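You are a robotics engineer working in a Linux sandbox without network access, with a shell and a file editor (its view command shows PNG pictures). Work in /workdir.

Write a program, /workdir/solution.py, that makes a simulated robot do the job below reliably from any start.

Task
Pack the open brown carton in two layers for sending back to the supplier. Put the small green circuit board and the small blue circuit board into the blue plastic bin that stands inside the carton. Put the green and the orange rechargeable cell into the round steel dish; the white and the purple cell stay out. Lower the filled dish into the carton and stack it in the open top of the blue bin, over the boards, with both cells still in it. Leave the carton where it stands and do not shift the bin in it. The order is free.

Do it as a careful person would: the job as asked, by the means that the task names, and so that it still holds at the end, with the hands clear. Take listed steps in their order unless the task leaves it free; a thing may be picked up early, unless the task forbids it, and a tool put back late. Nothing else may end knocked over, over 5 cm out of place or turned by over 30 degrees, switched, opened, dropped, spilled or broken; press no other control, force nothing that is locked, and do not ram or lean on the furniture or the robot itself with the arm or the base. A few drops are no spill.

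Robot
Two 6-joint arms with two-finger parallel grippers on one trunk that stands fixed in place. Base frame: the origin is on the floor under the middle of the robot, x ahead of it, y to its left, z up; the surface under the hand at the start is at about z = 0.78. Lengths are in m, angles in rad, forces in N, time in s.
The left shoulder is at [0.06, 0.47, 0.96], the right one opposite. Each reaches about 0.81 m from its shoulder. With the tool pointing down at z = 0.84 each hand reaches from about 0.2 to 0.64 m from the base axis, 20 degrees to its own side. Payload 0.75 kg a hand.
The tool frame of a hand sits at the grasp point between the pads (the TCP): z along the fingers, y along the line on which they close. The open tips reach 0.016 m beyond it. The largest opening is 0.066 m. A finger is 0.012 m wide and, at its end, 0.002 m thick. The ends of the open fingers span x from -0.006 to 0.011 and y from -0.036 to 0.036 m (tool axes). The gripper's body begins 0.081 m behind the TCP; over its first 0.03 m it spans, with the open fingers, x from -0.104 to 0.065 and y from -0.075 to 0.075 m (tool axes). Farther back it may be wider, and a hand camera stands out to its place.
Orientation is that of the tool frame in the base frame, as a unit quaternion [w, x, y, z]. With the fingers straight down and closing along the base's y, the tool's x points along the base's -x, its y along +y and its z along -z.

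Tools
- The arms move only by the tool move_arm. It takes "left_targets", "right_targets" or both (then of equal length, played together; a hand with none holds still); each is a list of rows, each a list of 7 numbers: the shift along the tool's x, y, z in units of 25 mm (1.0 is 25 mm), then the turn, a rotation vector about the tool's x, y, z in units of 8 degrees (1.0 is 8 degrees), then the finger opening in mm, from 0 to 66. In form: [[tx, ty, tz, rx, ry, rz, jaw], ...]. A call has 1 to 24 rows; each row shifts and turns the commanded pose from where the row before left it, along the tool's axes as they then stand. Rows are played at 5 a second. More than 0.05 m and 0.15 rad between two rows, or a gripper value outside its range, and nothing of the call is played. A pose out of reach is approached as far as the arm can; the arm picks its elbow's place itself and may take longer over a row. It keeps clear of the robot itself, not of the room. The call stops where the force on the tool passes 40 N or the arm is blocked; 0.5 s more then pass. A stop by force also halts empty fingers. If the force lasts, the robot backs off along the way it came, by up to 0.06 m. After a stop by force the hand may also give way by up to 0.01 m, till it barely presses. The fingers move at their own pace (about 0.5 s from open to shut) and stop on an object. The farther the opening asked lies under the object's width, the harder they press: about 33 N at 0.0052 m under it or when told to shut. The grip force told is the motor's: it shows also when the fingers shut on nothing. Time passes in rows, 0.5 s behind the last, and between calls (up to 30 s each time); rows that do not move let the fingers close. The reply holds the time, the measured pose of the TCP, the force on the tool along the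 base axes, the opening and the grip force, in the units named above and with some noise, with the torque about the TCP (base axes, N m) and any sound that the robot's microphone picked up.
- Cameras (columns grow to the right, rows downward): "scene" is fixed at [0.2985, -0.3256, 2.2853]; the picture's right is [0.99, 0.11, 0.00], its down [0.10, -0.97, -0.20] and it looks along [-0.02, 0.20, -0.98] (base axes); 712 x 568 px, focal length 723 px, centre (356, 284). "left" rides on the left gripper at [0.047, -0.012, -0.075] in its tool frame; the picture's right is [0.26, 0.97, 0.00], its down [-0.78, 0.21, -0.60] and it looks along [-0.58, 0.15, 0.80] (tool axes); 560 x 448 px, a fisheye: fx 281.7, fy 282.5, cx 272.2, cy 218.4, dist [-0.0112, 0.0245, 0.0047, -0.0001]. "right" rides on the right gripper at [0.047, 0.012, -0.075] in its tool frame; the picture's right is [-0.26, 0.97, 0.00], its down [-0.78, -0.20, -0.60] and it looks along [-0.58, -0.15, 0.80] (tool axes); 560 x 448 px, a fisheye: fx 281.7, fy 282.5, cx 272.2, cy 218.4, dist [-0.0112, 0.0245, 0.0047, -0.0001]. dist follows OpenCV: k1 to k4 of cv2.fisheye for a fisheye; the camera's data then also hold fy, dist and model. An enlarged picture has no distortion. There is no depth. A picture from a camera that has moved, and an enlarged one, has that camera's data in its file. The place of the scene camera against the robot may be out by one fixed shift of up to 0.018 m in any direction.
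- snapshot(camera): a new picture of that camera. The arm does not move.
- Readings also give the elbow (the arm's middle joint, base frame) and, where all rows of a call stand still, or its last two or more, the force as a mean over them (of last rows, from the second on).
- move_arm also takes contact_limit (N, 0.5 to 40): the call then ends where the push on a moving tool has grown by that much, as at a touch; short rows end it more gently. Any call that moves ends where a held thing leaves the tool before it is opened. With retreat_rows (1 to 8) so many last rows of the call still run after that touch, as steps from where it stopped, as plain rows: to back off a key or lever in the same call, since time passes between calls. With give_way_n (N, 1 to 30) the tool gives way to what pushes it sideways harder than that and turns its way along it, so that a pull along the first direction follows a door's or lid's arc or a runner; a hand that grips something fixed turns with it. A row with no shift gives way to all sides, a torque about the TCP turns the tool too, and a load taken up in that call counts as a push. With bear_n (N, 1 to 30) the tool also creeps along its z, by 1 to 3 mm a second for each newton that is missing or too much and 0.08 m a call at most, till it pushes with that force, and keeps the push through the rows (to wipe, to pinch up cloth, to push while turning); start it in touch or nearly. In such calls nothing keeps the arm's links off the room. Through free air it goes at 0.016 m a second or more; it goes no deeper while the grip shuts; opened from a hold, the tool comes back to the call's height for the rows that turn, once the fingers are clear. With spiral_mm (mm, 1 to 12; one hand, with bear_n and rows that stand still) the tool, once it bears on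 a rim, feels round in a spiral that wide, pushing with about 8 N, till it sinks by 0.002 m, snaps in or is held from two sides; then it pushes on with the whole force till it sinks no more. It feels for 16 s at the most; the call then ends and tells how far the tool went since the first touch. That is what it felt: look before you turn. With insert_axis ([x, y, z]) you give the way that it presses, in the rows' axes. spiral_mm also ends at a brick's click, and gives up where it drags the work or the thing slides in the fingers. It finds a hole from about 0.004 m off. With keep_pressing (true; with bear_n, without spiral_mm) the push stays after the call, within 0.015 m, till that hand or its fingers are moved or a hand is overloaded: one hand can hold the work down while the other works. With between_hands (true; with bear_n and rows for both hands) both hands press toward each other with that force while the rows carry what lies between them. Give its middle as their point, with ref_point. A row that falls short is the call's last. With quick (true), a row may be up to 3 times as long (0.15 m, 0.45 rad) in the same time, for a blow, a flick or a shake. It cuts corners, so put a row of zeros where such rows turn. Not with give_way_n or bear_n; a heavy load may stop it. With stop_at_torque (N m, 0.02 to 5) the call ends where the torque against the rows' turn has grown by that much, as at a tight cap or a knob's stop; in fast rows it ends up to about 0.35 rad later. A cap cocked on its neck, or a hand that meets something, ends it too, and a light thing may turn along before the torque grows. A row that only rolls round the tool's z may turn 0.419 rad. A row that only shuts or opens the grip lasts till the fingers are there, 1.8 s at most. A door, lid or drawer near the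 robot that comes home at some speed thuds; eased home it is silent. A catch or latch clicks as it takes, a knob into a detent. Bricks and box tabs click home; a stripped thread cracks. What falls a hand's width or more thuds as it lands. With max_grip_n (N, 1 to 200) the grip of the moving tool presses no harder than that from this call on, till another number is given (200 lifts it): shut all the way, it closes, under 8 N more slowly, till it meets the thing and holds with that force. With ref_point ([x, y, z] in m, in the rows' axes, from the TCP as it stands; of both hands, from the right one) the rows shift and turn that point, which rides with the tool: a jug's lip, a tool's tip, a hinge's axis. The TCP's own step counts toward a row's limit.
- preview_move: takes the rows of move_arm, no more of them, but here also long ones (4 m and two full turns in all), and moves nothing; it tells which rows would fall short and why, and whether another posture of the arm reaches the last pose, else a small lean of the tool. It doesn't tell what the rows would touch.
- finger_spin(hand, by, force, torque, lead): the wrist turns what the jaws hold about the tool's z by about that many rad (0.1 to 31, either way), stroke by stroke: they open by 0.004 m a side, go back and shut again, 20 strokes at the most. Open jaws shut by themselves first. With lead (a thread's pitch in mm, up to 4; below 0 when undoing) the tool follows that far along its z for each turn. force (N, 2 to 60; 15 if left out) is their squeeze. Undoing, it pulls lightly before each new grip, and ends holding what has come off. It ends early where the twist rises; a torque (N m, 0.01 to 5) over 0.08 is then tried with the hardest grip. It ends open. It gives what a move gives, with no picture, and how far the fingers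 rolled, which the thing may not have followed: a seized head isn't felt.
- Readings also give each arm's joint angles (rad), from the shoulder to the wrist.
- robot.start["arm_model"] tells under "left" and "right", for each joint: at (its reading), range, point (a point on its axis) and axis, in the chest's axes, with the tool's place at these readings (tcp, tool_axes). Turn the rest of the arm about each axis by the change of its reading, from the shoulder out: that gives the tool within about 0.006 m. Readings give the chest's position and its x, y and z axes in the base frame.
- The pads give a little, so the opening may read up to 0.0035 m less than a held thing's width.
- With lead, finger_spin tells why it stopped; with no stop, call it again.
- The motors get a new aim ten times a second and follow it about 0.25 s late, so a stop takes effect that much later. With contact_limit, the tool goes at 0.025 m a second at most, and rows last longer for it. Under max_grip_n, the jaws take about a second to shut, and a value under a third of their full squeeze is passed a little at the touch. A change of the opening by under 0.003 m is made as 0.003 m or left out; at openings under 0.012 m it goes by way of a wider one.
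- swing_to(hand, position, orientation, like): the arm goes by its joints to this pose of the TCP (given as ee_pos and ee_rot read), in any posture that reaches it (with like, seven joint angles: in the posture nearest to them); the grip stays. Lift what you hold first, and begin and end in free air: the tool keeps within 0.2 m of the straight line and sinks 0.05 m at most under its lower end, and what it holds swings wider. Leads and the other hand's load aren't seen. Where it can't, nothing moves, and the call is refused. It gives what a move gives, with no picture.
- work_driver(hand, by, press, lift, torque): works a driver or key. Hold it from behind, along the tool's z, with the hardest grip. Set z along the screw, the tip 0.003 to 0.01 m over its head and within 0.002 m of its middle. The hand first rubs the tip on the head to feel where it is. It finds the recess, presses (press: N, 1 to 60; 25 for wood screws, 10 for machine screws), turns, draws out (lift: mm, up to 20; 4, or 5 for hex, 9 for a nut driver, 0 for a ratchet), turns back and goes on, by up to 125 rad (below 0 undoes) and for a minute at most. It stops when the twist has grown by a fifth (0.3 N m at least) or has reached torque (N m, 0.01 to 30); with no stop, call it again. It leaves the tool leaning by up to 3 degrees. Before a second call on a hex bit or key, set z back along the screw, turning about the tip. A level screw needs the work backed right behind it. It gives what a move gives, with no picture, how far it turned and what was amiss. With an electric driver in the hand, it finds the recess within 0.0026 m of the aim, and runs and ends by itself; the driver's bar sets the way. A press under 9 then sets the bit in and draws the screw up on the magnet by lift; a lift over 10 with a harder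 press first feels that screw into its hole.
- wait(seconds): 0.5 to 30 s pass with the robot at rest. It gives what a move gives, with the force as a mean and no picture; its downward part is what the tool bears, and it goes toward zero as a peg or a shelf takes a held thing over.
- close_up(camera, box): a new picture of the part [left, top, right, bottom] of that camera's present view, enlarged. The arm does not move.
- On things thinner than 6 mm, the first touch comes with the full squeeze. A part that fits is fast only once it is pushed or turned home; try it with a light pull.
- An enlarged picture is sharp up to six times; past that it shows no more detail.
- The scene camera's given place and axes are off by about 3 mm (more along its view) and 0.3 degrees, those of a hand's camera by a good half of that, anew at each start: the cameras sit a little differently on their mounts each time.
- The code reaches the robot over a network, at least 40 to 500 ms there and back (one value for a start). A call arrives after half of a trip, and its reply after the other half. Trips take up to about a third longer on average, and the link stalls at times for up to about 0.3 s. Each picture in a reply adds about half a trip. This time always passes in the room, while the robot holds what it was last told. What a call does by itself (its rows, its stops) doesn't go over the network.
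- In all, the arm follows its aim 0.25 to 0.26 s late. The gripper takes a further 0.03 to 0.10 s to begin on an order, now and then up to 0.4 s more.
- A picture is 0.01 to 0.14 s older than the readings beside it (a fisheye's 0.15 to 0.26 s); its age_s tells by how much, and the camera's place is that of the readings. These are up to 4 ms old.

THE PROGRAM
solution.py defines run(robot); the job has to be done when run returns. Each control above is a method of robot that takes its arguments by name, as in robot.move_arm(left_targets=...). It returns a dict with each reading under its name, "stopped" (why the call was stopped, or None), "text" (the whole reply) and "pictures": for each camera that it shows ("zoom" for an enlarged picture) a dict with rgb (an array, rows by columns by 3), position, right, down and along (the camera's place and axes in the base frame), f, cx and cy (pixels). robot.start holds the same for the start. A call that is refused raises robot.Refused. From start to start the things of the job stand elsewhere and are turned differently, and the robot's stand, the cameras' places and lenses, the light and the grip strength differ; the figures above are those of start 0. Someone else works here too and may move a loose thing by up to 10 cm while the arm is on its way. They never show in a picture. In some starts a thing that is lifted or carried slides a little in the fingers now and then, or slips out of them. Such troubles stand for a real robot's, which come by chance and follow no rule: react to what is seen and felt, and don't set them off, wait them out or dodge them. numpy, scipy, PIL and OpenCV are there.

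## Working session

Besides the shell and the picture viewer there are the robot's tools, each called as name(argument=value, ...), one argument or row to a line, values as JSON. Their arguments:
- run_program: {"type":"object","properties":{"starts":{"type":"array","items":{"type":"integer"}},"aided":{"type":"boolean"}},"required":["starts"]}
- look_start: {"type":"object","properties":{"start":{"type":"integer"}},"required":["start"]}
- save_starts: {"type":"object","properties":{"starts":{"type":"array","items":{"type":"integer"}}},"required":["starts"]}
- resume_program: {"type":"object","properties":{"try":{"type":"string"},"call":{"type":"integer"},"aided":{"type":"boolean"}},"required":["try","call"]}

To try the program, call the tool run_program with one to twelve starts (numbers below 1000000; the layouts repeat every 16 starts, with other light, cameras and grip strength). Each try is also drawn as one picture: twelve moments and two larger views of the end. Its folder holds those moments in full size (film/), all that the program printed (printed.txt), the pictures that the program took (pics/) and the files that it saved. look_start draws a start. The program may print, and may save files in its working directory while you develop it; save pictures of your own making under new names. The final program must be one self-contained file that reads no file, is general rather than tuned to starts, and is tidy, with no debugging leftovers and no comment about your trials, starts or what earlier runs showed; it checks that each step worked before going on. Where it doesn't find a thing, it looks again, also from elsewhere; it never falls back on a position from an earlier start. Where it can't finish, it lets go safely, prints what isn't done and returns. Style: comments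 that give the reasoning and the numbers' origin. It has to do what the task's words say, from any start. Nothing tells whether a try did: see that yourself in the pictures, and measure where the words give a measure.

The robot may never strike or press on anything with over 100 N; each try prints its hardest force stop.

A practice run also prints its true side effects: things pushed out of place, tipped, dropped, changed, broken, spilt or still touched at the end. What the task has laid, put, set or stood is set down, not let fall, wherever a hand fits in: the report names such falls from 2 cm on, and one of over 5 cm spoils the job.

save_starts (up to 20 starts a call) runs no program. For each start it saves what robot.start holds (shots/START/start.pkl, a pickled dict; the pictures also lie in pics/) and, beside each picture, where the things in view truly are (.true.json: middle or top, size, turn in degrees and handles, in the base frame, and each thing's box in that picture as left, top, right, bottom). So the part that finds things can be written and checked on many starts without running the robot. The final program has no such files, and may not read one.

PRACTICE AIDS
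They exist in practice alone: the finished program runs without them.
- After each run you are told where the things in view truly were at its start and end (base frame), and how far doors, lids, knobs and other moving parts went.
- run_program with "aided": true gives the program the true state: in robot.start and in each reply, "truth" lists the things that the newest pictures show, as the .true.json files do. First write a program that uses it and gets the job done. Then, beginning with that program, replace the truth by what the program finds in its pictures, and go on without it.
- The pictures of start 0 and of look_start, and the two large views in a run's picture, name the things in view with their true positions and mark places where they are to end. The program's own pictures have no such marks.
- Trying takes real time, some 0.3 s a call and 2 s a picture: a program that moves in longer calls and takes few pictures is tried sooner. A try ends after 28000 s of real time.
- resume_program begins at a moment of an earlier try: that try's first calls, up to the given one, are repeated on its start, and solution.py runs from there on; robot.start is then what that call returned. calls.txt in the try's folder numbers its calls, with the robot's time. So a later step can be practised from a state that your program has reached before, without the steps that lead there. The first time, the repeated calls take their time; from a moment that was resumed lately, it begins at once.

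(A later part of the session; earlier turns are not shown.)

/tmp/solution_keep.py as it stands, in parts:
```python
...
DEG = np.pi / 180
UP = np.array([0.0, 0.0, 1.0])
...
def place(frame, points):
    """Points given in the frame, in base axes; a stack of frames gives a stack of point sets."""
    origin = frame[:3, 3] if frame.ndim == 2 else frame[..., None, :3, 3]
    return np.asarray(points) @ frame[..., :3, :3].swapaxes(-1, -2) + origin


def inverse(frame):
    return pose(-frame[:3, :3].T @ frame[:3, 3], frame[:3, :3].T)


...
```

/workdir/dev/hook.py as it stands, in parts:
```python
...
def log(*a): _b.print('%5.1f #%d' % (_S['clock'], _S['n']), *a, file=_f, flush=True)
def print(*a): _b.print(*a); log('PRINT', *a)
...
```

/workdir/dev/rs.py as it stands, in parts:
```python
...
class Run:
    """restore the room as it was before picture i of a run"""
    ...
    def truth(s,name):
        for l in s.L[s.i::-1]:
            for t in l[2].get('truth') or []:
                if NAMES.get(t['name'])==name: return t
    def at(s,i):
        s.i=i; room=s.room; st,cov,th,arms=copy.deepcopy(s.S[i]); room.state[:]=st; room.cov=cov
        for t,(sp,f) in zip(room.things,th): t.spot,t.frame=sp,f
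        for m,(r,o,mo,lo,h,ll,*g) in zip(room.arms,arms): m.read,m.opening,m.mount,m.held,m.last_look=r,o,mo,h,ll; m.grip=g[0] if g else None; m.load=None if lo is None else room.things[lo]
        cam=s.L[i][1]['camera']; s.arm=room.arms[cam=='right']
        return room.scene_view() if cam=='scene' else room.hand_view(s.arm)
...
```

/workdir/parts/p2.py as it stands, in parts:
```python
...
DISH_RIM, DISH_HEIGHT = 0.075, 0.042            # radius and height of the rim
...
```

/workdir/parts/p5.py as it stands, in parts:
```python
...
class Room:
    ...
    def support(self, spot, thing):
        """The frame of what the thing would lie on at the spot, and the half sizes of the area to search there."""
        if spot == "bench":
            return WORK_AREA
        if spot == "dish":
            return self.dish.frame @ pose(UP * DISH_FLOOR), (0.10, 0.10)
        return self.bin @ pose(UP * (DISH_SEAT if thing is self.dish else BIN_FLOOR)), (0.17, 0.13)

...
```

run_program(
  starts=[35,7,14,51,40,57],
  aided=true,
)

```text
start 35: the program ran to its end; ended at 353 s after 248 calls; force stops 0; side effects: none; picture: runs/024_start35/film.png
truly, at the start (base frame, m): green relay board middle [0.257, 0.336, 0.791], turned 67.0 degrees; repair bin middle [0.34, -0.001, 0.846], turned -86.0 degrees; burnt blue relay board middle [0.326, 0.234, 0.791], turned -8.0 degrees; green rechargeable cell middle [0.425, -0.183, 0.787], turned -83.0 degrees; screw dish top [0.261, -0.229, 0.794], turned 4.0 degrees; orange rechargeable cell middle [0.433, -0.407, 0.787], turned 155.0 degrees; steel parts dish middle [0.261, -0.229, 0.801], turned 4.0 degrees; open carton middle [0.34, 0.0, 0.87], turned -3.0 degrees; large blue capacitor middle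 [0.53, 0.17, 0.822], turned -90.0 degrees; power transistor middle [0.506, 0.02, 0.782], turned -90.0 degrees; yellow capacitor discharger middle [0.541, 0.085, 0.788], turned -90.0 degrees; power transistor middle [0.536, 0.02, 0.782], turned -90.0 degrees; fresh carbon filter cassette middle [0.55, -0.07, 0.787], turned -90.0 degrees; power transistor middle [0.566, 0.02, 0.782], turned -90.0 degrees; white rechargeable cell middle [0.58, -0.29, 0.787], turned -90.0 degrees; purple rechargeable cell middle [0.58, -0.33, 0.787], turned -90.0 degrees
truly, at the end (base frame, m): green relay board middle [0.378, -0.01, 0.799], turned -86.0 degrees; repair bin middle [0.34, -0.001, 0.846], turned -86.0 degrees; burnt blue relay board middle [0.291, -0.015, 0.799], turned -89.0 degrees; green rechargeable cell middle [0.343, 0.041, 0.894], turned 85.0 degrees; screw dish top [0.338, -0.003, 0.89], turned -161.0 degrees; orange rechargeable cell middle [0.3, 0.03, 0.898], turned 140.0 degrees; steel parts dish middle [0.338, -0.003, 0.897], turned -161.0 degrees; red probe lead middle [0.337, 0.684, 0.787]; flux brush middle [0.495, -0.453, 0.784], turned -90.0 degrees; soldering iron stand middle [0.575, 0.49, 0.808], turned -90.0 degrees; red test probe middle [0.569, 0.695, 0.785], turned -90.0 degrees
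truly, parts that move: multimeter dial turns from 0 (shut) to 120 (open) degrees: 0 at the start, 0 to 0 on the way, 0 at the end; test fan rotor turns from 0 (shut) to 360 (open) degrees: 0 at the start, 0 to 0 on the way, 0 at the end; multimeter light button slides from 0 (shut) to 2 (open) mm: -0 at the start, -0 to -0 on the way, -0 at the end; preheater dial turns from 0 (shut) to 140 (open) degrees: 0 at the start, 0 to 0 on the way, 0 at the end; charger spring contact slides from 0 (shut) to 4 (open) mm: -0 at the start, -0 to -0 on the way, -0 at the end
Setback: the blue board does not hang in the hand as it should

start 7: the program ran to its end; ended at 391 s after 274 calls; force stops 0; side effects: none; picture: runs/024_start7/film.png
truly, at the start (base frame, m): green relay board middle [0.291, 0.317, 0.791], turned -152.0 degrees; repair bin middle [0.34, 0.049, 0.846], turned -86.0 degrees; burnt blue relay board middle [0.428, 0.307, 0.791], turned 2.0 degrees; green rechargeable cell middle [0.443, -0.242, 0.787], turned 97.0 degrees; screw dish top [0.295, -0.283, 0.794], turned 55.0 degrees; orange rechargeable cell middle [0.334, -0.141, 0.787], turned 57.0 degrees; steel parts dish middle [0.295, -0.283, 0.801], turned 55.0 degrees; open carton middle [0.34, 0.05, 0.87], turned -3.0 degrees; large blue capacitor middle [0.53, 0.22, 0.822], turned -90.0 degrees; yellow capacitor discharger middle [0.541, 0.135, 0.788], turned -90.0 degrees; power transistor middle [0.507, 0.07, 0.782], turned -90.0 degrees; power transistor middle [0.537, 0.07, 0.782], turned -90.0 degrees; power transistor middle [0.567, 0.07, 0.782], turned -90.0 degrees; fresh carbon filter cassette middle [0.55, -0.02, 0.787], turned -90.0 degrees; test fan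 rotor middle [0.65, 0.155, 0.793], turned to 0.0 degrees (shut 0.0, open 360.0)
truly, at the end (base frame, m): green relay board middle [0.289, 0.032, 0.799], turned -85.0 degrees; repair bin middle [0.34, 0.049, 0.846], turned -86.0 degrees; burnt blue relay board middle [0.392, 0.066, 0.799], turned 95.0 degrees; green rechargeable cell middle [0.385, 0.049, 0.889], turned 12.0 degrees; screw dish top [0.334, 0.046, 0.889], turned 125.0 degrees; orange rechargeable cell middle [0.368, 0.044, 0.892], turned -9.0 degrees; steel parts dish middle [0.335, 0.047, 0.896], turned 125.0 degrees; red probe lead middle [0.337, 0.734, 0.787]; black probe lead middle [0.36, 0.761, 0.79]; flux brush middle [0.495, -0.403, 0.784], turned -90.0 degrees; soldering iron stand middle [0.575, 0.54, 0.808], turned -90.0 degrees; soldering iron middle [0.586, 0.54, 0.823], turned -90.0 degrees
truly, parts that move: test fan rotor turns from 0 (shut) to 360 (open) degrees: 0 at the start, 0 to 0 on the way, 0 at the end; preheater dial turns from 0 (shut) to 140 (open) degrees: 0 at the start, 0 to 0 on the way, 0 at the end
Setback: the right hand has no room or reach to set the dish down
Setback: the dish does not hang in the hand as it should

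start 14: the program ran to its end; ended at 423 s after 282 calls; force stops 0; side effects: none; picture: runs/024_start14/film.png
truly, at the start (base frame, m): green relay board middle [0.369, 0.323, 0.791], turned 75.0 degrees; repair bin middle [0.34, -0.001, 0.846], turned -86.0 degrees; burnt blue relay board middle [0.382, 0.179, 0.791], turned 23.0 degrees; green rechargeable cell middle [0.421, -0.163, 0.787], turned 166.0 degrees; screw dish top [0.282, -0.204, 0.794], turned -89.0 degrees; orange rechargeable cell middle [0.382, -0.351, 0.787], turned -87.0 degrees; steel parts dish middle [0.282, -0.204, 0.801], turned -89.0 degrees; open carton middle [0.34, 0.0, 0.87], turned -3.0 degrees; large blue capacitor middle [0.53, 0.17, 0.822], turned -90.0 degrees; power transistor middle [0.507, 0.02, 0.782], turned -90.0 degrees; yellow capacitor discharger middle [0.541, 0.085, 0.788], turned -90.0 degrees; fresh carbon filter cassette middle [0.55, -0.07, 0.787], turned -90.0 degrees; power transistor middle [0.537, 0.02, 0.782], turned -90.0 degrees; white rechargeable cell middle [0.58, -0.29, 0.787], turned -90.0 degrees; power transistor middle [0.567, 0.02, 0.782], turned -90.0 degrees; purple rechargeable cell middle [0.58, -0.33, 0.787], turned -90.0 degrees
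truly, at the end (base frame, m): green relay board middle [0.299, -0.012, 0.799], turned -85.0 degrees; repair bin middle [0.34, -0.001, 0.846], turned -86.0 degrees; burnt blue relay board middle [0.387, 0.008, 0.799], turned 139.0 degrees; green rechargeable cell middle [0.312, 0.015, 0.893], turned 136.0 degrees; screw dish top [0.338, -0.003, 0.889], turned -40.0 degrees; orange rechargeable cell middle [0.329, 0.045, 0.893], turned 100.0 degrees; steel parts dish middle [0.337, -0.003, 0.896], turned -40.0 degrees; red probe lead middle [0.337, 0.684, 0.787]; black probe lead middle [0.36, 0.711, 0.79]; flux brush middle [0.495, -0.453, 0.784], turned -90.0 degrees; soldering iron stand middle [0.575, 0.49, 0.808], turned -90.0 degrees; red test probe middle [0.569, 0.695, 0.785], turned -90.0 degrees
truly, parts that move: multimeter dial turns from 0 (shut) to 120 (open) degrees: 0 at the start, 0 to 0 on the way, 0 at the end; test fan rotor turns from 0 (shut) to 360 (open) degrees: 0 at the start, 0 to 0 on the way, 0 at the end; multimeter light button slides from 0 (shut) to 2 (open) mm: -0 at the start, -0 to -0 on the way, -0 at the end; preheater dial turns from 0 (shut) to 140 (open) degrees: 0 at the start, 0 to 0 on the way, 0 at the end
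Setback: the green board is not where it was
Setback: the blue board slipped out of the fingers
Setback: the blue board does not hang in the hand as it should

start 51: the program ran to its end; ended at 316 s after 226 calls; force stops 0; side effects: none; picture: runs/024_start51/film.png
truly, at the start (base frame, m): green relay board middle [0.257, 0.336, 0.791], turned 67.0 degrees; repair bin middle [0.34, -0.001, 0.846], turned -86.0 degrees; burnt blue relay board middle [0.326, 0.234, 0.791], turned -8.0 degrees; green rechargeable cell middle [0.425, -0.183, 0.787], turned -83.0 degrees; screw dish top [0.261, -0.229, 0.794], turned 4.0 degrees; orange rechargeable cell middle [0.433, -0.407, 0.787], turned 155.0 degrees; steel parts dish middle [0.261, -0.229, 0.801], turned 4.0 degrees; open carton middle [0.34, 0.0, 0.87], turned -3.0 degrees; large blue capacitor middle [0.53, 0.17, 0.822], turned -90.0 degrees; fresh carbon filter cassette middle [0.55, -0.07, 0.787], turned -90.0 degrees; power transistor middle [0.506, 0.02, 0.782], turned -90.0 degrees; yellow capacitor discharger middle [0.541, 0.085, 0.788], turned -90.0 degrees; white rechargeable cell middle [0.58, -0.29, 0.787], turned -90.0 degrees; power transistor middle [0.536, 0.02, 0.782], turned -90.0 degrees; purple rechargeable cell middle [0.58, -0.33, 0.787], turned -90.0 degrees
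truly, at the end (base frame, m): green relay board middle [0.302, 0.008, 0.799], turned 94.0 degrees; repair bin middle [0.34, -0.001, 0.846], turned -86.0 degrees; burnt blue relay board middle [0.381, 0.016, 0.799], turned 95.0 degrees; green rechargeable cell middle [0.341, 0.04, 0.894], turned 95.0 degrees; screw dish top [0.337, -0.004, 0.89], turned -163.0 degrees; orange rechargeable cell middle [0.301, 0.031, 0.897], turned 137.0 degrees; steel parts dish middle [0.338, -0.003, 0.897], turned -163.0 degrees; red probe lead middle [0.337, 0.684, 0.787]; black probe lead middle [0.36, 0.711, 0.79]; flux brush middle [0.495, -0.453, 0.784], turned -90.0 degrees; soldering iron stand middle [0.575, 0.49, 0.808], turned -90.0 degrees
truly, parts that move: multimeter dial turns from 0 (shut) to 120 (open) degrees: 0 at the start, 0 to 0 on the way, 0 at the end; test fan rotor turns from 0 (shut) to 360 (open) degrees: 0 at the start, 0 to 0 on the way, 0 at the end; multimeter light button slides from 0 (shut) to 2 (open) mm: -0 at the start, -0 to -0 on the way, -0 at the end

start 40: the program ran to its end; ended at 356 s after 248 calls; force stops 0; side effects: none; picture: runs/024_start40/film.png
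truly, at the start (base frame, m): green relay board middle [0.364, 0.327, 0.791], turned 123.0 degrees; repair bin middle [0.34, -0.001, 0.846], turned -86.0 degrees; burnt blue relay board middle [0.409, 0.183, 0.791], turned -15.0 degrees; green rechargeable cell middle [0.45, -0.225, 0.787], turned -73.0 degrees; screw dish top [0.285, -0.306, 0.794], turned 95.0 degrees; orange rechargeable cell middle [0.388, -0.165, 0.787], turned 109.0 degrees; steel parts dish middle [0.285, -0.306, 0.801], turned 95.0 degrees; open carton middle [0.34, 0.0, 0.87], turned -3.0 degrees; large blue capacitor middle [0.53, 0.17, 0.822], turned -90.0 degrees; power transistor middle [0.507, 0.02, 0.782], turned -90.0 degrees; yellow capacitor discharger middle [0.541, 0.085, 0.788], turned -90.0 degrees; power transistor middle [0.537, 0.02, 0.782], turned -90.0 degrees; power transistor middle [0.567, 0.02, 0.782], turned -90.0 degrees; fresh carbon filter cassette middle [0.55, -0.07, 0.787], turned -90.0 degrees
truly, at the end (base frame, m): green relay board middle [0.295, -0.017, 0.799], turned -87.0 degrees; repair bin middle [0.34, -0.001, 0.846], turned -86.0 degrees; burnt blue relay board middle [0.393, 0.016, 0.799], turned 95.0 degrees; green rechargeable cell middle [0.353, 0.031, 0.893], turned -109.0 degrees; screw dish top [0.337, -0.003, 0.889], turned 38.0 degrees; orange rechargeable cell middle [0.349, 0.046, 0.893], turned -100.0 degrees; steel parts dish middle [0.338, -0.003, 0.896], turned 38.0 degrees; red probe lead middle [0.337, 0.684, 0.787]; black probe lead middle [0.36, 0.711, 0.79]; flux brush middle [0.495, -0.453, 0.784], turned -90.0 degrees; soldering iron stand middle [0.575, 0.49, 0.808], turned -90.0 degrees; soldering iron middle [0.586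, 0.49, 0.823], turned -90.0 degrees
truly, parts that move: multimeter dial turns from 0 (shut) to 120 (open) degrees: 0 at the start, 0 to 0 on the way, 0 at the end; test fan rotor turns from 0 (shut) to 360 (open) degrees: 0 at the start, 0 to 0 on the way, 0 at the end; multimeter light button slides from 0 (shut) to 2 (open) mm: -0 at the start, -0 to -0 on the way, -0 at the end; voltage dial turns from 0 (shut) to 180 (open) degrees: 0 at the start, 0 to 0 on the way, 0 at the end; preheater dial turns from 0 (shut) to 140 (open) degrees: 0 at the start, 0 to 0 on the way, 0 at the end

start 57: the program ran to its end; ended at 343 s after 222 calls; force stops 0; side effects: none; picture: runs/024_start57/film.png
truly, at the start (base frame, m): green relay board middle [0.238, 0.39, 0.791], turned 12.0 degrees; repair bin middle [0.34, 0.049, 0.846], turned -86.0 degrees; burnt blue relay board middle [0.393, 0.351, 0.791], turned -74.0 degrees; green rechargeable cell middle [0.407, -0.152, 0.787], turned 20.0 degrees; screw dish top [0.291, -0.303, 0.794], turned -180.0 degrees; orange rechargeable cell middle [0.331, -0.179, 0.787], turned -141.0 degrees; steel parts dish middle [0.291, -0.303, 0.801], turned -180.0 degrees; open carton middle [0.34, 0.05, 0.87], turned -3.0 degrees; large blue capacitor middle [0.53, 0.22, 0.822], turned -90.0 degrees; power transistor middle [0.507, 0.07, 0.782], turned -90.0 degrees; yellow capacitor discharger middle [0.541, 0.135, 0.788], turned -90.0 degrees; power transistor middle [0.537, 0.07, 0.782], turned -90.0 degrees; fresh carbon filter cassette middle [0.55, -0.02, 0.787], turned -90.0 degrees; power transistor middle [0.567, 0.07, 0.782], turned -90.0 degrees
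truly, at the end (base frame, m): green relay board middle [0.38, 0.064, 0.799], turned 94.0 degrees; repair bin middle [0.34, 0.049, 0.846], turned -86.0 degrees; burnt blue relay board middle [0.299, 0.034, 0.799], turned -86.0 degrees; green rechargeable cell middle [0.36, 0.082, 0.891], turned 77.0 degrees; screw dish top [0.34, 0.048, 0.884], turned 132.0 degrees; orange rechargeable cell middle [0.352, 0.099, 0.89], turned 79.0 degrees; steel parts dish middle [0.34, 0.048, 0.891], turned 132.0 degrees; red probe lead middle [0.337, 0.734, 0.787]; black probe lead middle [0.36, 0.761, 0.79]; flux brush middle [0.495, -0.403, 0.784], turned -90.0 degrees; soldering iron stand middle [0.575, 0.54, 0.808], turned -90.0 degrees
truly, parts that move: test fan rotor turns from 0 (shut) to 360 (open) degrees: 0 at the start, 0 to 0 on the way, 0 at the end; preheater dial turns from 0 (shut) to 140 (open) degrees: 0 at the start, 0 to 0 on the way, 0 at the end
```

```bash
cd /workdir && for s in 35 7 14 51 40 57; do echo == $s; grep -e "dish" runs/024_start$s/log.txt | grep -e "plan" -e "load" -e "locate dish bin" | tail -7 | cut -c1-230; grep lowered runs/024_start$s/log.txt | tail -1; done
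```

```text
== 35
289.2 #206 plan take the dish [ 330.4 -199.3  810.7] yaw 116 tilt 21.1 open 26 clear [14.9 77.5] strain -0.59
312.7 #220 plan set the dish down [287.9 -37.  919. ] yaw -58 tilt 15.1 open 14 clear [ 9.  60.5] strain -0.67
344.1 #236   locate dish bin True ['119:0.92'] [342.   -0.4 875.5] yaw 4 tilt 4.7 true [338.  -3. 897.] yaw -161.0 tilt 5 z [0.867, 0.926]
348.9 #239   locate dish bin True ['328:0.93'] [343.4   0.5 878.5] yaw 4 tilt 4.3 true [338.  -3. 897.] yaw -161.0 tilt 5 z [0.867, 0.926]
339.1 #232 lowered [-0.3  0.6  1.3] [2.6, 3.6, 3.6]
== 7
257.7 #183 plan take the dish [ 325.1 -426.   810.7] yaw -180 tilt 21.1 open 26 clear [36.6 10.5] strain -0.28
280.6 #197 plan set the dish down [288.3   5.4 917.7] yaw 134 tilt 14.8 open 14 clear [ 7.6 37. ] strain -0.61
332.9 #228 plan take the dish [ 270.8 -309.1  810.8] yaw -124 tilt 21.0 open 26 clear [60.7 13. ] strain -0.22
356.0 #242 plan set the dish down [282.7  10.5 917.8] yaw -55 tilt 14.5 open 14 clear [ 8.5 31.4] strain -0.59
379.7 #257   locate dish bin True ['119:0.39', '125:0.41', '123:0.59', '110:0.94'] [331.8  47.4 875.2] yaw 4 tilt 8.5 true [335.  47. 896.] yaw 125.0 tilt 9 z [0.862, 0.93]
384.8 #260   locate dish bin True ['308:0.94'] [332.5  46.2 878. ] yaw 4 tilt 8.7 true [335.  47. 896.] yaw 125.0 tilt 9 z [0.862, 0.93]
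374.6 #253 lowered [-0.8  0.6  0.8] [1.6, 0.7, 2.6]
== 14
363.2 #240 plan take the dish [ 294.8 -274.1  810.9] yaw -175 tilt 21.0 open 26 clear [36.9 30.5] strain -0.20
387.6 #254 plan set the dish down [398.2 -43.3 917.1] yaw -123 tilt 16.4 open 15 clear [ 4.7 24.7] strain -0.15
412.9 #269   locate dish bin True ['119:0.38', '106:0.39', '105:0.61', '101:0.82'] [342.3  -6.7 877.8] yaw 4 tilt 5.9 true [337.  -3. 896.] yaw -40.0 tilt 5 z [0.867, 0.924]
417.7 #272   locate dish bin True ['328:0.98'] [342.8  -5.3 877.6] yaw 4 tilt 4.8 true [337.  -3. 896.] yaw -40.0 tilt 5 z [0.867, 0.924]
406.7 #265 lowered [ 0.6  0.1 -1.2] [8.3, 9.9, 6.5]
== 51
250.7 #180 plan take the dish [ 331.4 -201.5  810.8] yaw 115 tilt 21.1 open 26 clear [15.7 77. ] strain -0.60
273.6 #194 plan set the dish down [287.1 -39.3 920.2] yaw -59 tilt 16.1 open 14 clear [ 8.5 60.5] strain -0.66
304.8 #210   locate dish bin True ['106:0.97'] [342.9  -2.4 876. ] yaw 4 tilt 5.1 true [338.  -3. 897.] yaw -163.0 tilt 6 z [0.866, 0.928]
309.5 #213   locate dish bin True ['329:0.97'] [344.   -2.  878.9] yaw 4 tilt 5.3 true [338.  -3. 897.] yaw -163.0 tilt 6 z [0.866, 0.928]
299.9 #206 lowered [ 0.5 -0.3 -1. ] [2.8, 3.2, 2.7]
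== 40
291.8 #207 plan take the dish [ 296.7 -370.1  810.9] yaw -174 tilt 21.0 open 26 clear [26.8 38.5] strain -0.21
319.6 #221 plan set the dish down [287.2 -44.3 917.9] yaw 128 tilt 15.0 open 15 clear [ 7.7 58. ] strain -0.66
345.0 #236   locate dish bin True ['113:0.91'] [335.   -0.2 874.7] yaw 4 tilt 6.1 true [338.  -3. 896.] yaw 38.0 tilt 7 z [0.865, 0.928]
349.9 #239   locate dish bin True ['330:0.96'] [335.5   0.7 878. ] yaw 4 tilt 6.2 true [338.  -3. 896.] yaw 38.0 tilt 7 z [0.865, 0.928]
339.8 #232 lowered [-0.1  0.9 -0.3] [0.5, 1.2, 3.7]
== 57
279.9 #181 plan take the dish [ 301.2 -373.1  810.8] yaw -178 tilt 21.0 open 26 clear [30.3 23. ] strain -0.20
304.8 #195 plan set the dish down [292.    2.5 916.9] yaw 128 tilt 14.3 open 15 clear [ 8.  52.5] strain -0.62
331.2 #210   locate dish bin True ['113:0.92'] [342.9  47.  869. ] yaw 4 tilt 1.5 true [340.  48. 891.] yaw 132.0 tilt 1 z [0.869, 0.914]
336.3 #213   locate dish bin True ['328:0.96'] [342.5  46.3 873. ] yaw 4 tilt 1.1 true [340.  48. 891.] yaw 132.0 tilt 1 z [0.869, 0.914]
325.8 #206 lowered [-0.8 -0.4 -1. ] [1.1, 2.3, 3.0]
```

View /workdir/runs/024_start51/film.png

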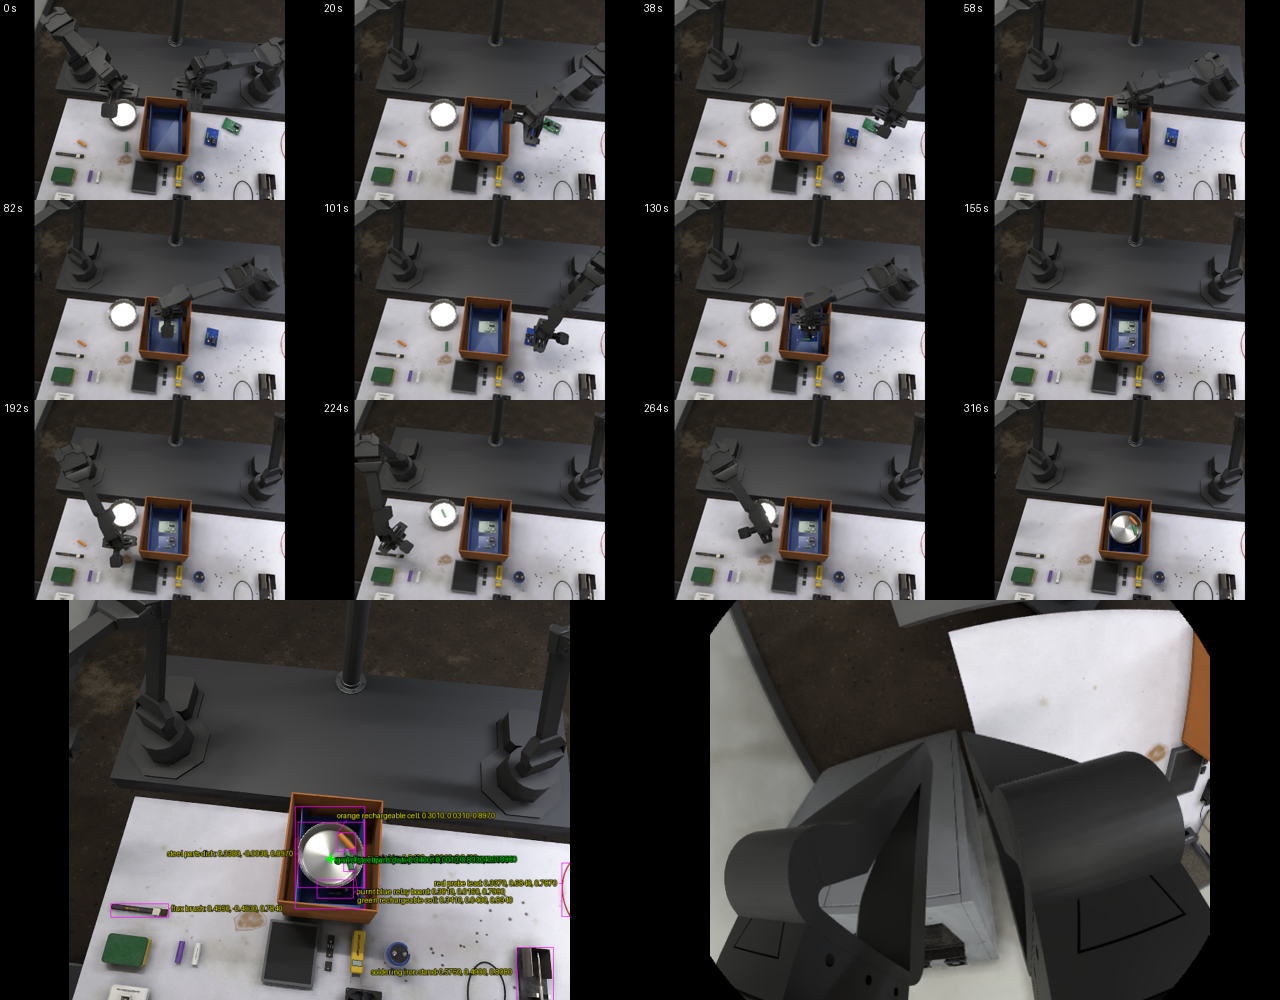

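```bash
cd /workdir && cat dev/rs.py; cat dev/lib.py | head -40; cat dev/pics.py; cat dev/x_dish.py
```

```text
exec(open('/workdir/dev/lib.py').read())
import copy
class Run:
    """restore the room as it was before picture i of a run"""
    def __init__(s,run):
        run=sorted(glob.glob('/workdir/runs/'+run+'*'),key=len)[0]; s.L=pickle.load(open(run+'/log.pkl','rb')); s.S=pickle.load(open(run+'/states.pkl','rb'))
        s.start=dict(s.L[0][2]); s.start['pictures']={c:s.dec(p) for c,p in s.start['pictures'].items()}; s.room=Room(s)
    def dec(s,p): return dict(p,rgb=cv2.imdecode(p['rgb'],1))
    def snapshot(s,camera): return {'pictures':{camera:s.dec(list(s.L[s.i][2]['pictures'].values())[0])}}
    def truth(s,name):
        for l in s.L[s.i::-1]:
            for t in l[2].get('truth') or []:
                if NAMES.get(t['name'])==name: return t
    def at(s,i):
        s.i=i; room=s.room; st,cov,th,arms=copy.deepcopy(s.S[i]); room.state[:]=st; room.cov=cov
        for t,(sp,f) in zip(room.things,th): t.spot,t.frame=sp,f
        for m,(r,o,mo,lo,h,ll,*g) in zip(room.arms,arms): m.read,m.opening,m.mount,m.held,m.last_look=r,o,mo,h,ll; m.grip=g[0] if g else None; m.load=None if lo is None else room.things[lo]
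        cam=s.L[i][1]['camera']; s.arm=room.arms[cam=='right']
        return room.scene_view() if cam=='scene' else room.hand_view(s.arm)
_fi=Fit.__init__; fits=[]
def _fi2(s,v,p,*a,**k): _fi(s,v,p,*a,**k); fits.append((s,p,v.blind.copy()))
Fit.__init__=_fi2
def show(v,k=-1,z=2):
    x,p,b=fits[k]; v.blind=b; return draw(v,x.camera,p,x.frames,k=z)
def brief(): return [(x.shown,np.round(x.found,2).tolist()) for x,_,_ in fits]
def tilt(f): return np.arccos(min(1,abs(f[2,2])))/DEG
import pickle, glob, json, sys, time
for _p in sorted(glob.glob('/workdir/parts/p[0-9]*.py')): exec(compile(open(_p).read(), _p, 'exec'))
np.set_printoptions(precision=1, suppress=True, linewidth=170)
def q2m(q): return Rotation.from_quat([q[1], q[2], q[3], q[0]]).as_matrix()
NAMES={'open carton':'carton','repair bin':'bin','green relay board':'green board','burnt blue relay board':'blue board','green rechargeable cell':'green cell','orange rechargeable cell':'orange cell','steel parts dish':'dish'}
def true_frames(things, out=None):
    out={} if out is None else out
    for t in things:
        n=NAMES.get(t['name'])
        if n:
            x,y,z=t['centre']; yaw=t['yaw']+{'carton':4,'bin':90,'green cell':90,'orange cell':90}.get(n,0)
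            out[n]=flat_pose(x,y,z if 'cell' in n else z-t['size'][2]/2,yaw*DEG)
    return out
def draw(view, camera, parts, frames, im=None, col=(255,255,0), k=1):
    im=cv2.resize(np.clip(view.rgb,0,255).astype('u1'),None,fx=k,fy=k) if im is None else im
    for p,f in zip(parts,frames):
        _,px,_=outline_samples(view,camera,p,f)
        for q in px: cv2.circle(im,(int(((q[0]+.5)*k-.5)*16),int(((q[1]+.5)*k-.5)*16)),14,col,-1,cv2.LINE_AA,4)
    return im
def sheet(tiles,cols,out='/tmp/m0.png',w=None):
    if w: tiles=[cv2.resize(t,(w,int(w*t.shape[0]/t.shape[1])),interpolation=cv2.INTER_AREA) for t in tiles]
    H=max(t.shape[0] for t in tiles); W=max(t.shape[1] for t in tiles)
    M=np.zeros((H*((len(tiles)+cols-1)//cols),W*cols,3),'u1')
    for i,t in enumerate(tiles): M[i//cols*H:i//cols*H+t.shape[0],i%cols*W:i%cols*W+t.shape[1]]=t
    cv2.imwrite(out,M[...,::-1])
import pickle,sys,cv2,numpy as np
L=pickle.load(open(sys.argv[1]+'/log.pkl','rb')); w=int(sys.argv[3]); cols=int(sys.argv[2]); T=[]
for i in map(int,sys.argv[4:]):
    im=cv2.imdecode(list(L[i][2]['pictures'].values())[0]['rgb'],1)[...,::-1]; im=cv2.resize(im,(w,int(w*.8)),interpolation=cv2.INTER_AREA).copy(); cv2.putText(im,str(i),(4,16),0,.55,(0,255,255),2); T.append(im)
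T+=[0*T[0]]*(-len(T)%cols); cv2.imwrite('/tmp/m0.png',np.vstack([np.hstack(T[i:i+cols]) for i in range(0,len(T),cols)]))
def _run(robot):
    job = Job(robot); room = job.room; arm = room.arms[1]; dish = room.dish
    job.survey(); job.calibrate(arm); job.survey()
    def state(tag):
        job.look(arm); t = _S['truth']['dish']; f = inverse(arm.read)
        cells = [np.linalg.norm((np.array(_S['truth'][c]['centre']) - arm.tool[:3, 3])[:2]) for c in ('green cell', 'orange cell')]
        _b.print(tag, 'open %.1f' % (arm.opening * 1000), place(f, np.array(t['centre'])) * 1000, 'tilt', t['tilt'], 'cells', np.array(cells) * 1000, 'F', _LOG[-2][2].get('right_grasp_force'))
    for depth in (0.026, 0.021, 0.014):
        Dish.depth = depth
        try:
            job.take(arm, dish); state('depth %d lifted' % (depth * 1000))
            home = shifted(arm.tool, UP * 0.0)
            out = unit((arm.tool @ arm.held)[:3, 3] - arm.tool[:3, 3]) * [1, 1, 0]
            down = nudged(shifted(home, UP * 0.012), np.r_[0, 0, 0, unit(np.cross(UP, out)) * 6 * DEG])
            job.go(arm, arm.between(arm.tool, down, 0.005)); state('  far side down')
            for i in range(2):
                up = shifted(down, UP * 0.05)
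                job.go(arm, np.concatenate([arm.between(down, up, 0.025), arm.between(up, down, 0.025)] * 3)); state('  shaken')
            job.put_back(arm); job.travel(arm, job.above(arm, arm.tool, 0.06)); job.look(arm, [dish] + room.cells)
        except Setback as s:
            print(depth, s); job.recover(False); job.survey()
```

```bash
cd /workdir && cat > dev/seat.py <<'E'
exec(open('/workdir/dev/rs.py').read())
import re
for run in [r.split('/')[-2] for a in sys.argv[1:] for r in sorted(glob.glob('/workdir/runs/%s*/states.pkl'%a))]:
    R=Run(run); L=open('/workdir/runs/%s/log.txt'%run).read().splitlines()
    m=[re.match(r"\s*[\d.]+ #(\d+)   locate dish bin True",l) for l in L]; m=[int(x[1]) for x in m if x]
    if not m: continue
    out=[]
    for i in m[-2:]:
        k=min([j for j in R.S if j>i],default=None)
        if k is None: continue
        R.at(k); s=inverse(R.room.support('bin',R.room.dish)[0])@R.room.dish.frame
        rim=place(s,UP*DISH_HEIGHT); out.append('rim %s up %s'%((rim-UP*DISH_HEIGHT)*1000,s[:2,2]/DEG))
    t=R.truth('dish'); pl=[l for l in L if 'set the dish' in l][-1]
    print(run,*out,t['tilt'],t['centre'],pl.split('down')[1][:22])
E
python dev/seat.py 017 018 023 024
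```

```text
017_start1 rim [ 0.3 -1.1 -3.5] up [-0.8  0.8] rim [ 1.1 -0.9  0.4] up [-0.9  1.7] 2 [0.34, -0.002, 0.891]  [287.6 -45.6 924.2] y
017_start11 rim [ 7.6 -0.1 -1.9] up [1.8 0.5] rim [ 7.5 -0.5  1.3] up [ 2.5 -0.5] 2 [0.347, -0.002, 0.892]  [281.1 -40.9 923.8] y
017_start15 rim [ 3.5 -1.3  1.6] up [1.  2.5] rim [ 3.9 -0.6  4.8] up [2.2 2.7] 4 [0.343, 0.098, 0.897]  [285.4  51.6 925.4] y
017_start7 rim [ 7.5 -1.1 -1.5] up [1.4 1.3] rim [ 8.  -0.7  2.6] up [2.  2.8] 3 [0.347, 0.049, 0.893]  [286.9   5.5 925. ] y
017_start8 rim [ 4.2 -1.2  0.9] up [0.2 1.4] rim [ 5.5 -1.1  5.8] up [1.2 2.5] 3 [0.344, -0.002, 0.896]  [290.8 -42.7 923.8] y
017_start9 rim [ 3.7 -0.8  2.7] up [1.3 1.7] rim [ 5.1 -0.7  5.3] up [1.1 1.7] 2 [0.344, 0.048, 0.896]  [287.7   3.1 924.5] y
018_start10 rim [ 4.6 -0.8  0.4] up [1.8 0.9] rim [4.8 0.1 2.9] up [1.4 0.9] 3 [0.394, 0.048, 0.895]  [337.5   3.6 924. ] y
018_start12 rim [ 5.7 -1.2  1.7] up [1.4 1.3] rim [ 6.9 -0.9  5.2] up [1.9 2.1] 3 [0.345, 0.048, 0.896]  [288.9   7.3 924.3] y
018_start18 rim [ 5.8 -1.1  0. ] up [3.4 3. ] rim [ 6.4 -1.1  2.3] up [3.6 2.9] 5 [0.345, -0.003, 0.894]  [293.9 -45.7 924.5] y
018_start21 rim [ 6.4 -0.7  1.4] up [0.5 0.7] rim [ 7.1 -0.   4.2] up [0.9 1.1] 2 [0.346, 0.049, 0.896]  [285.1   7.2 924.6] y
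018_start29 rim [ 4.9 -0.7  2.2] up [-0.7  1.6] rim [ 5.5 -0.3  4.4] up [-1.   1.4] 2 [0.345, 0.098, 0.896]  [286.1  50.7 924.7] y
023_start14 rim [ 1.  -1.7 -3.6] up [2.1 3.2] rim [ 2.7 -1.4  0.9] up [2.3 4.1] 5 [0.34, -0.004, 0.891]  [288.6 -48.1 921.1] y
023_start19 rim [ 0.7 -0.7  2.9] up [3.7 1.5] rim [ 1.3 -1.2  5. ] up [4.  1.7] 4 [0.34, -0.002, 0.896]  [289.3 -37.5 921.4] y
023_start22 rim [ 0.7 -1.1 -3.1] up [-0.5  1.1] rim [ 1.3 -0.7  0.8] up [-0.8  1.8] 2 [0.341, -0.002, 0.891]  [288.7 -42.7 920.2] y
023_start30 rim [ 2.  -1.2  2.5] up [2.  4.3] rim [ 1.6 -0.7  5.1] up [2.9 3.3] 5 [0.341, -0.003, 0.897]  [287.2 -47.5 921.7] y
023_start46 rim [ 0.6 -0.9  1.6] up [3.3 2.6] rim [ 0.  -0.9  4.9] up [4.8 2.5] 5 [0.339, -0.002, 0.897]  [289.3 -48.8 920. ] y
024_start14 rim [-3.8 -1.9  3.6] up [-5.1  2.8] rim [-2.5 -0.7  3.5] up [-4.1  2.5] 5 [0.337, -0.003, 0.896]  [398.2 -43.3 917.1] y
024_start35 rim [-0.9 -0.8  1.3] up [4.  2.5] rim [ 0.4 -0.4  4.4] up [3.7 2.1] 5 [0.338, -0.003, 0.897]  [287.9 -37.  919. ] y
024_start40 rim [ 0.1 -1.5  0.5] up [6.  1.3] rim [ 0.6 -0.4  3.7] up [5.9 1.8] 7 [0.338, -0.003, 0.896]  [287.2 -44.3 917.9] y
024_start51 rim [-0.7 -1.2  1.8] up [3.8 3.4] rim [ 0.7 -0.9  4.7] up [4.2 3.3] 6 [0.338, -0.003, 0.897]  [287.1 -39.3 920.2] y
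024_start57 rim [ 0.1 -1.2 -5.1] up [-1.4 -0.5] rim [ 0.6 -0.8 -1. ] up [-0.1  1. ] 1 [0.34, 0.048, 0.891]  [292.    2.5 916.9] y
024_start7 rim [-2.5 -0.9  0.7] up [7.9 2.9] rim [-1.8 -1.8  3.5] up [8.  3.4] 9 [0.335, 0.047, 0.896]  [282.7  10.5 917.8] y
```

```bash
cd /workdir && python dev/pics.py runs/024_start51 2 700 204 210 213 214
```

```text
(no output)
```

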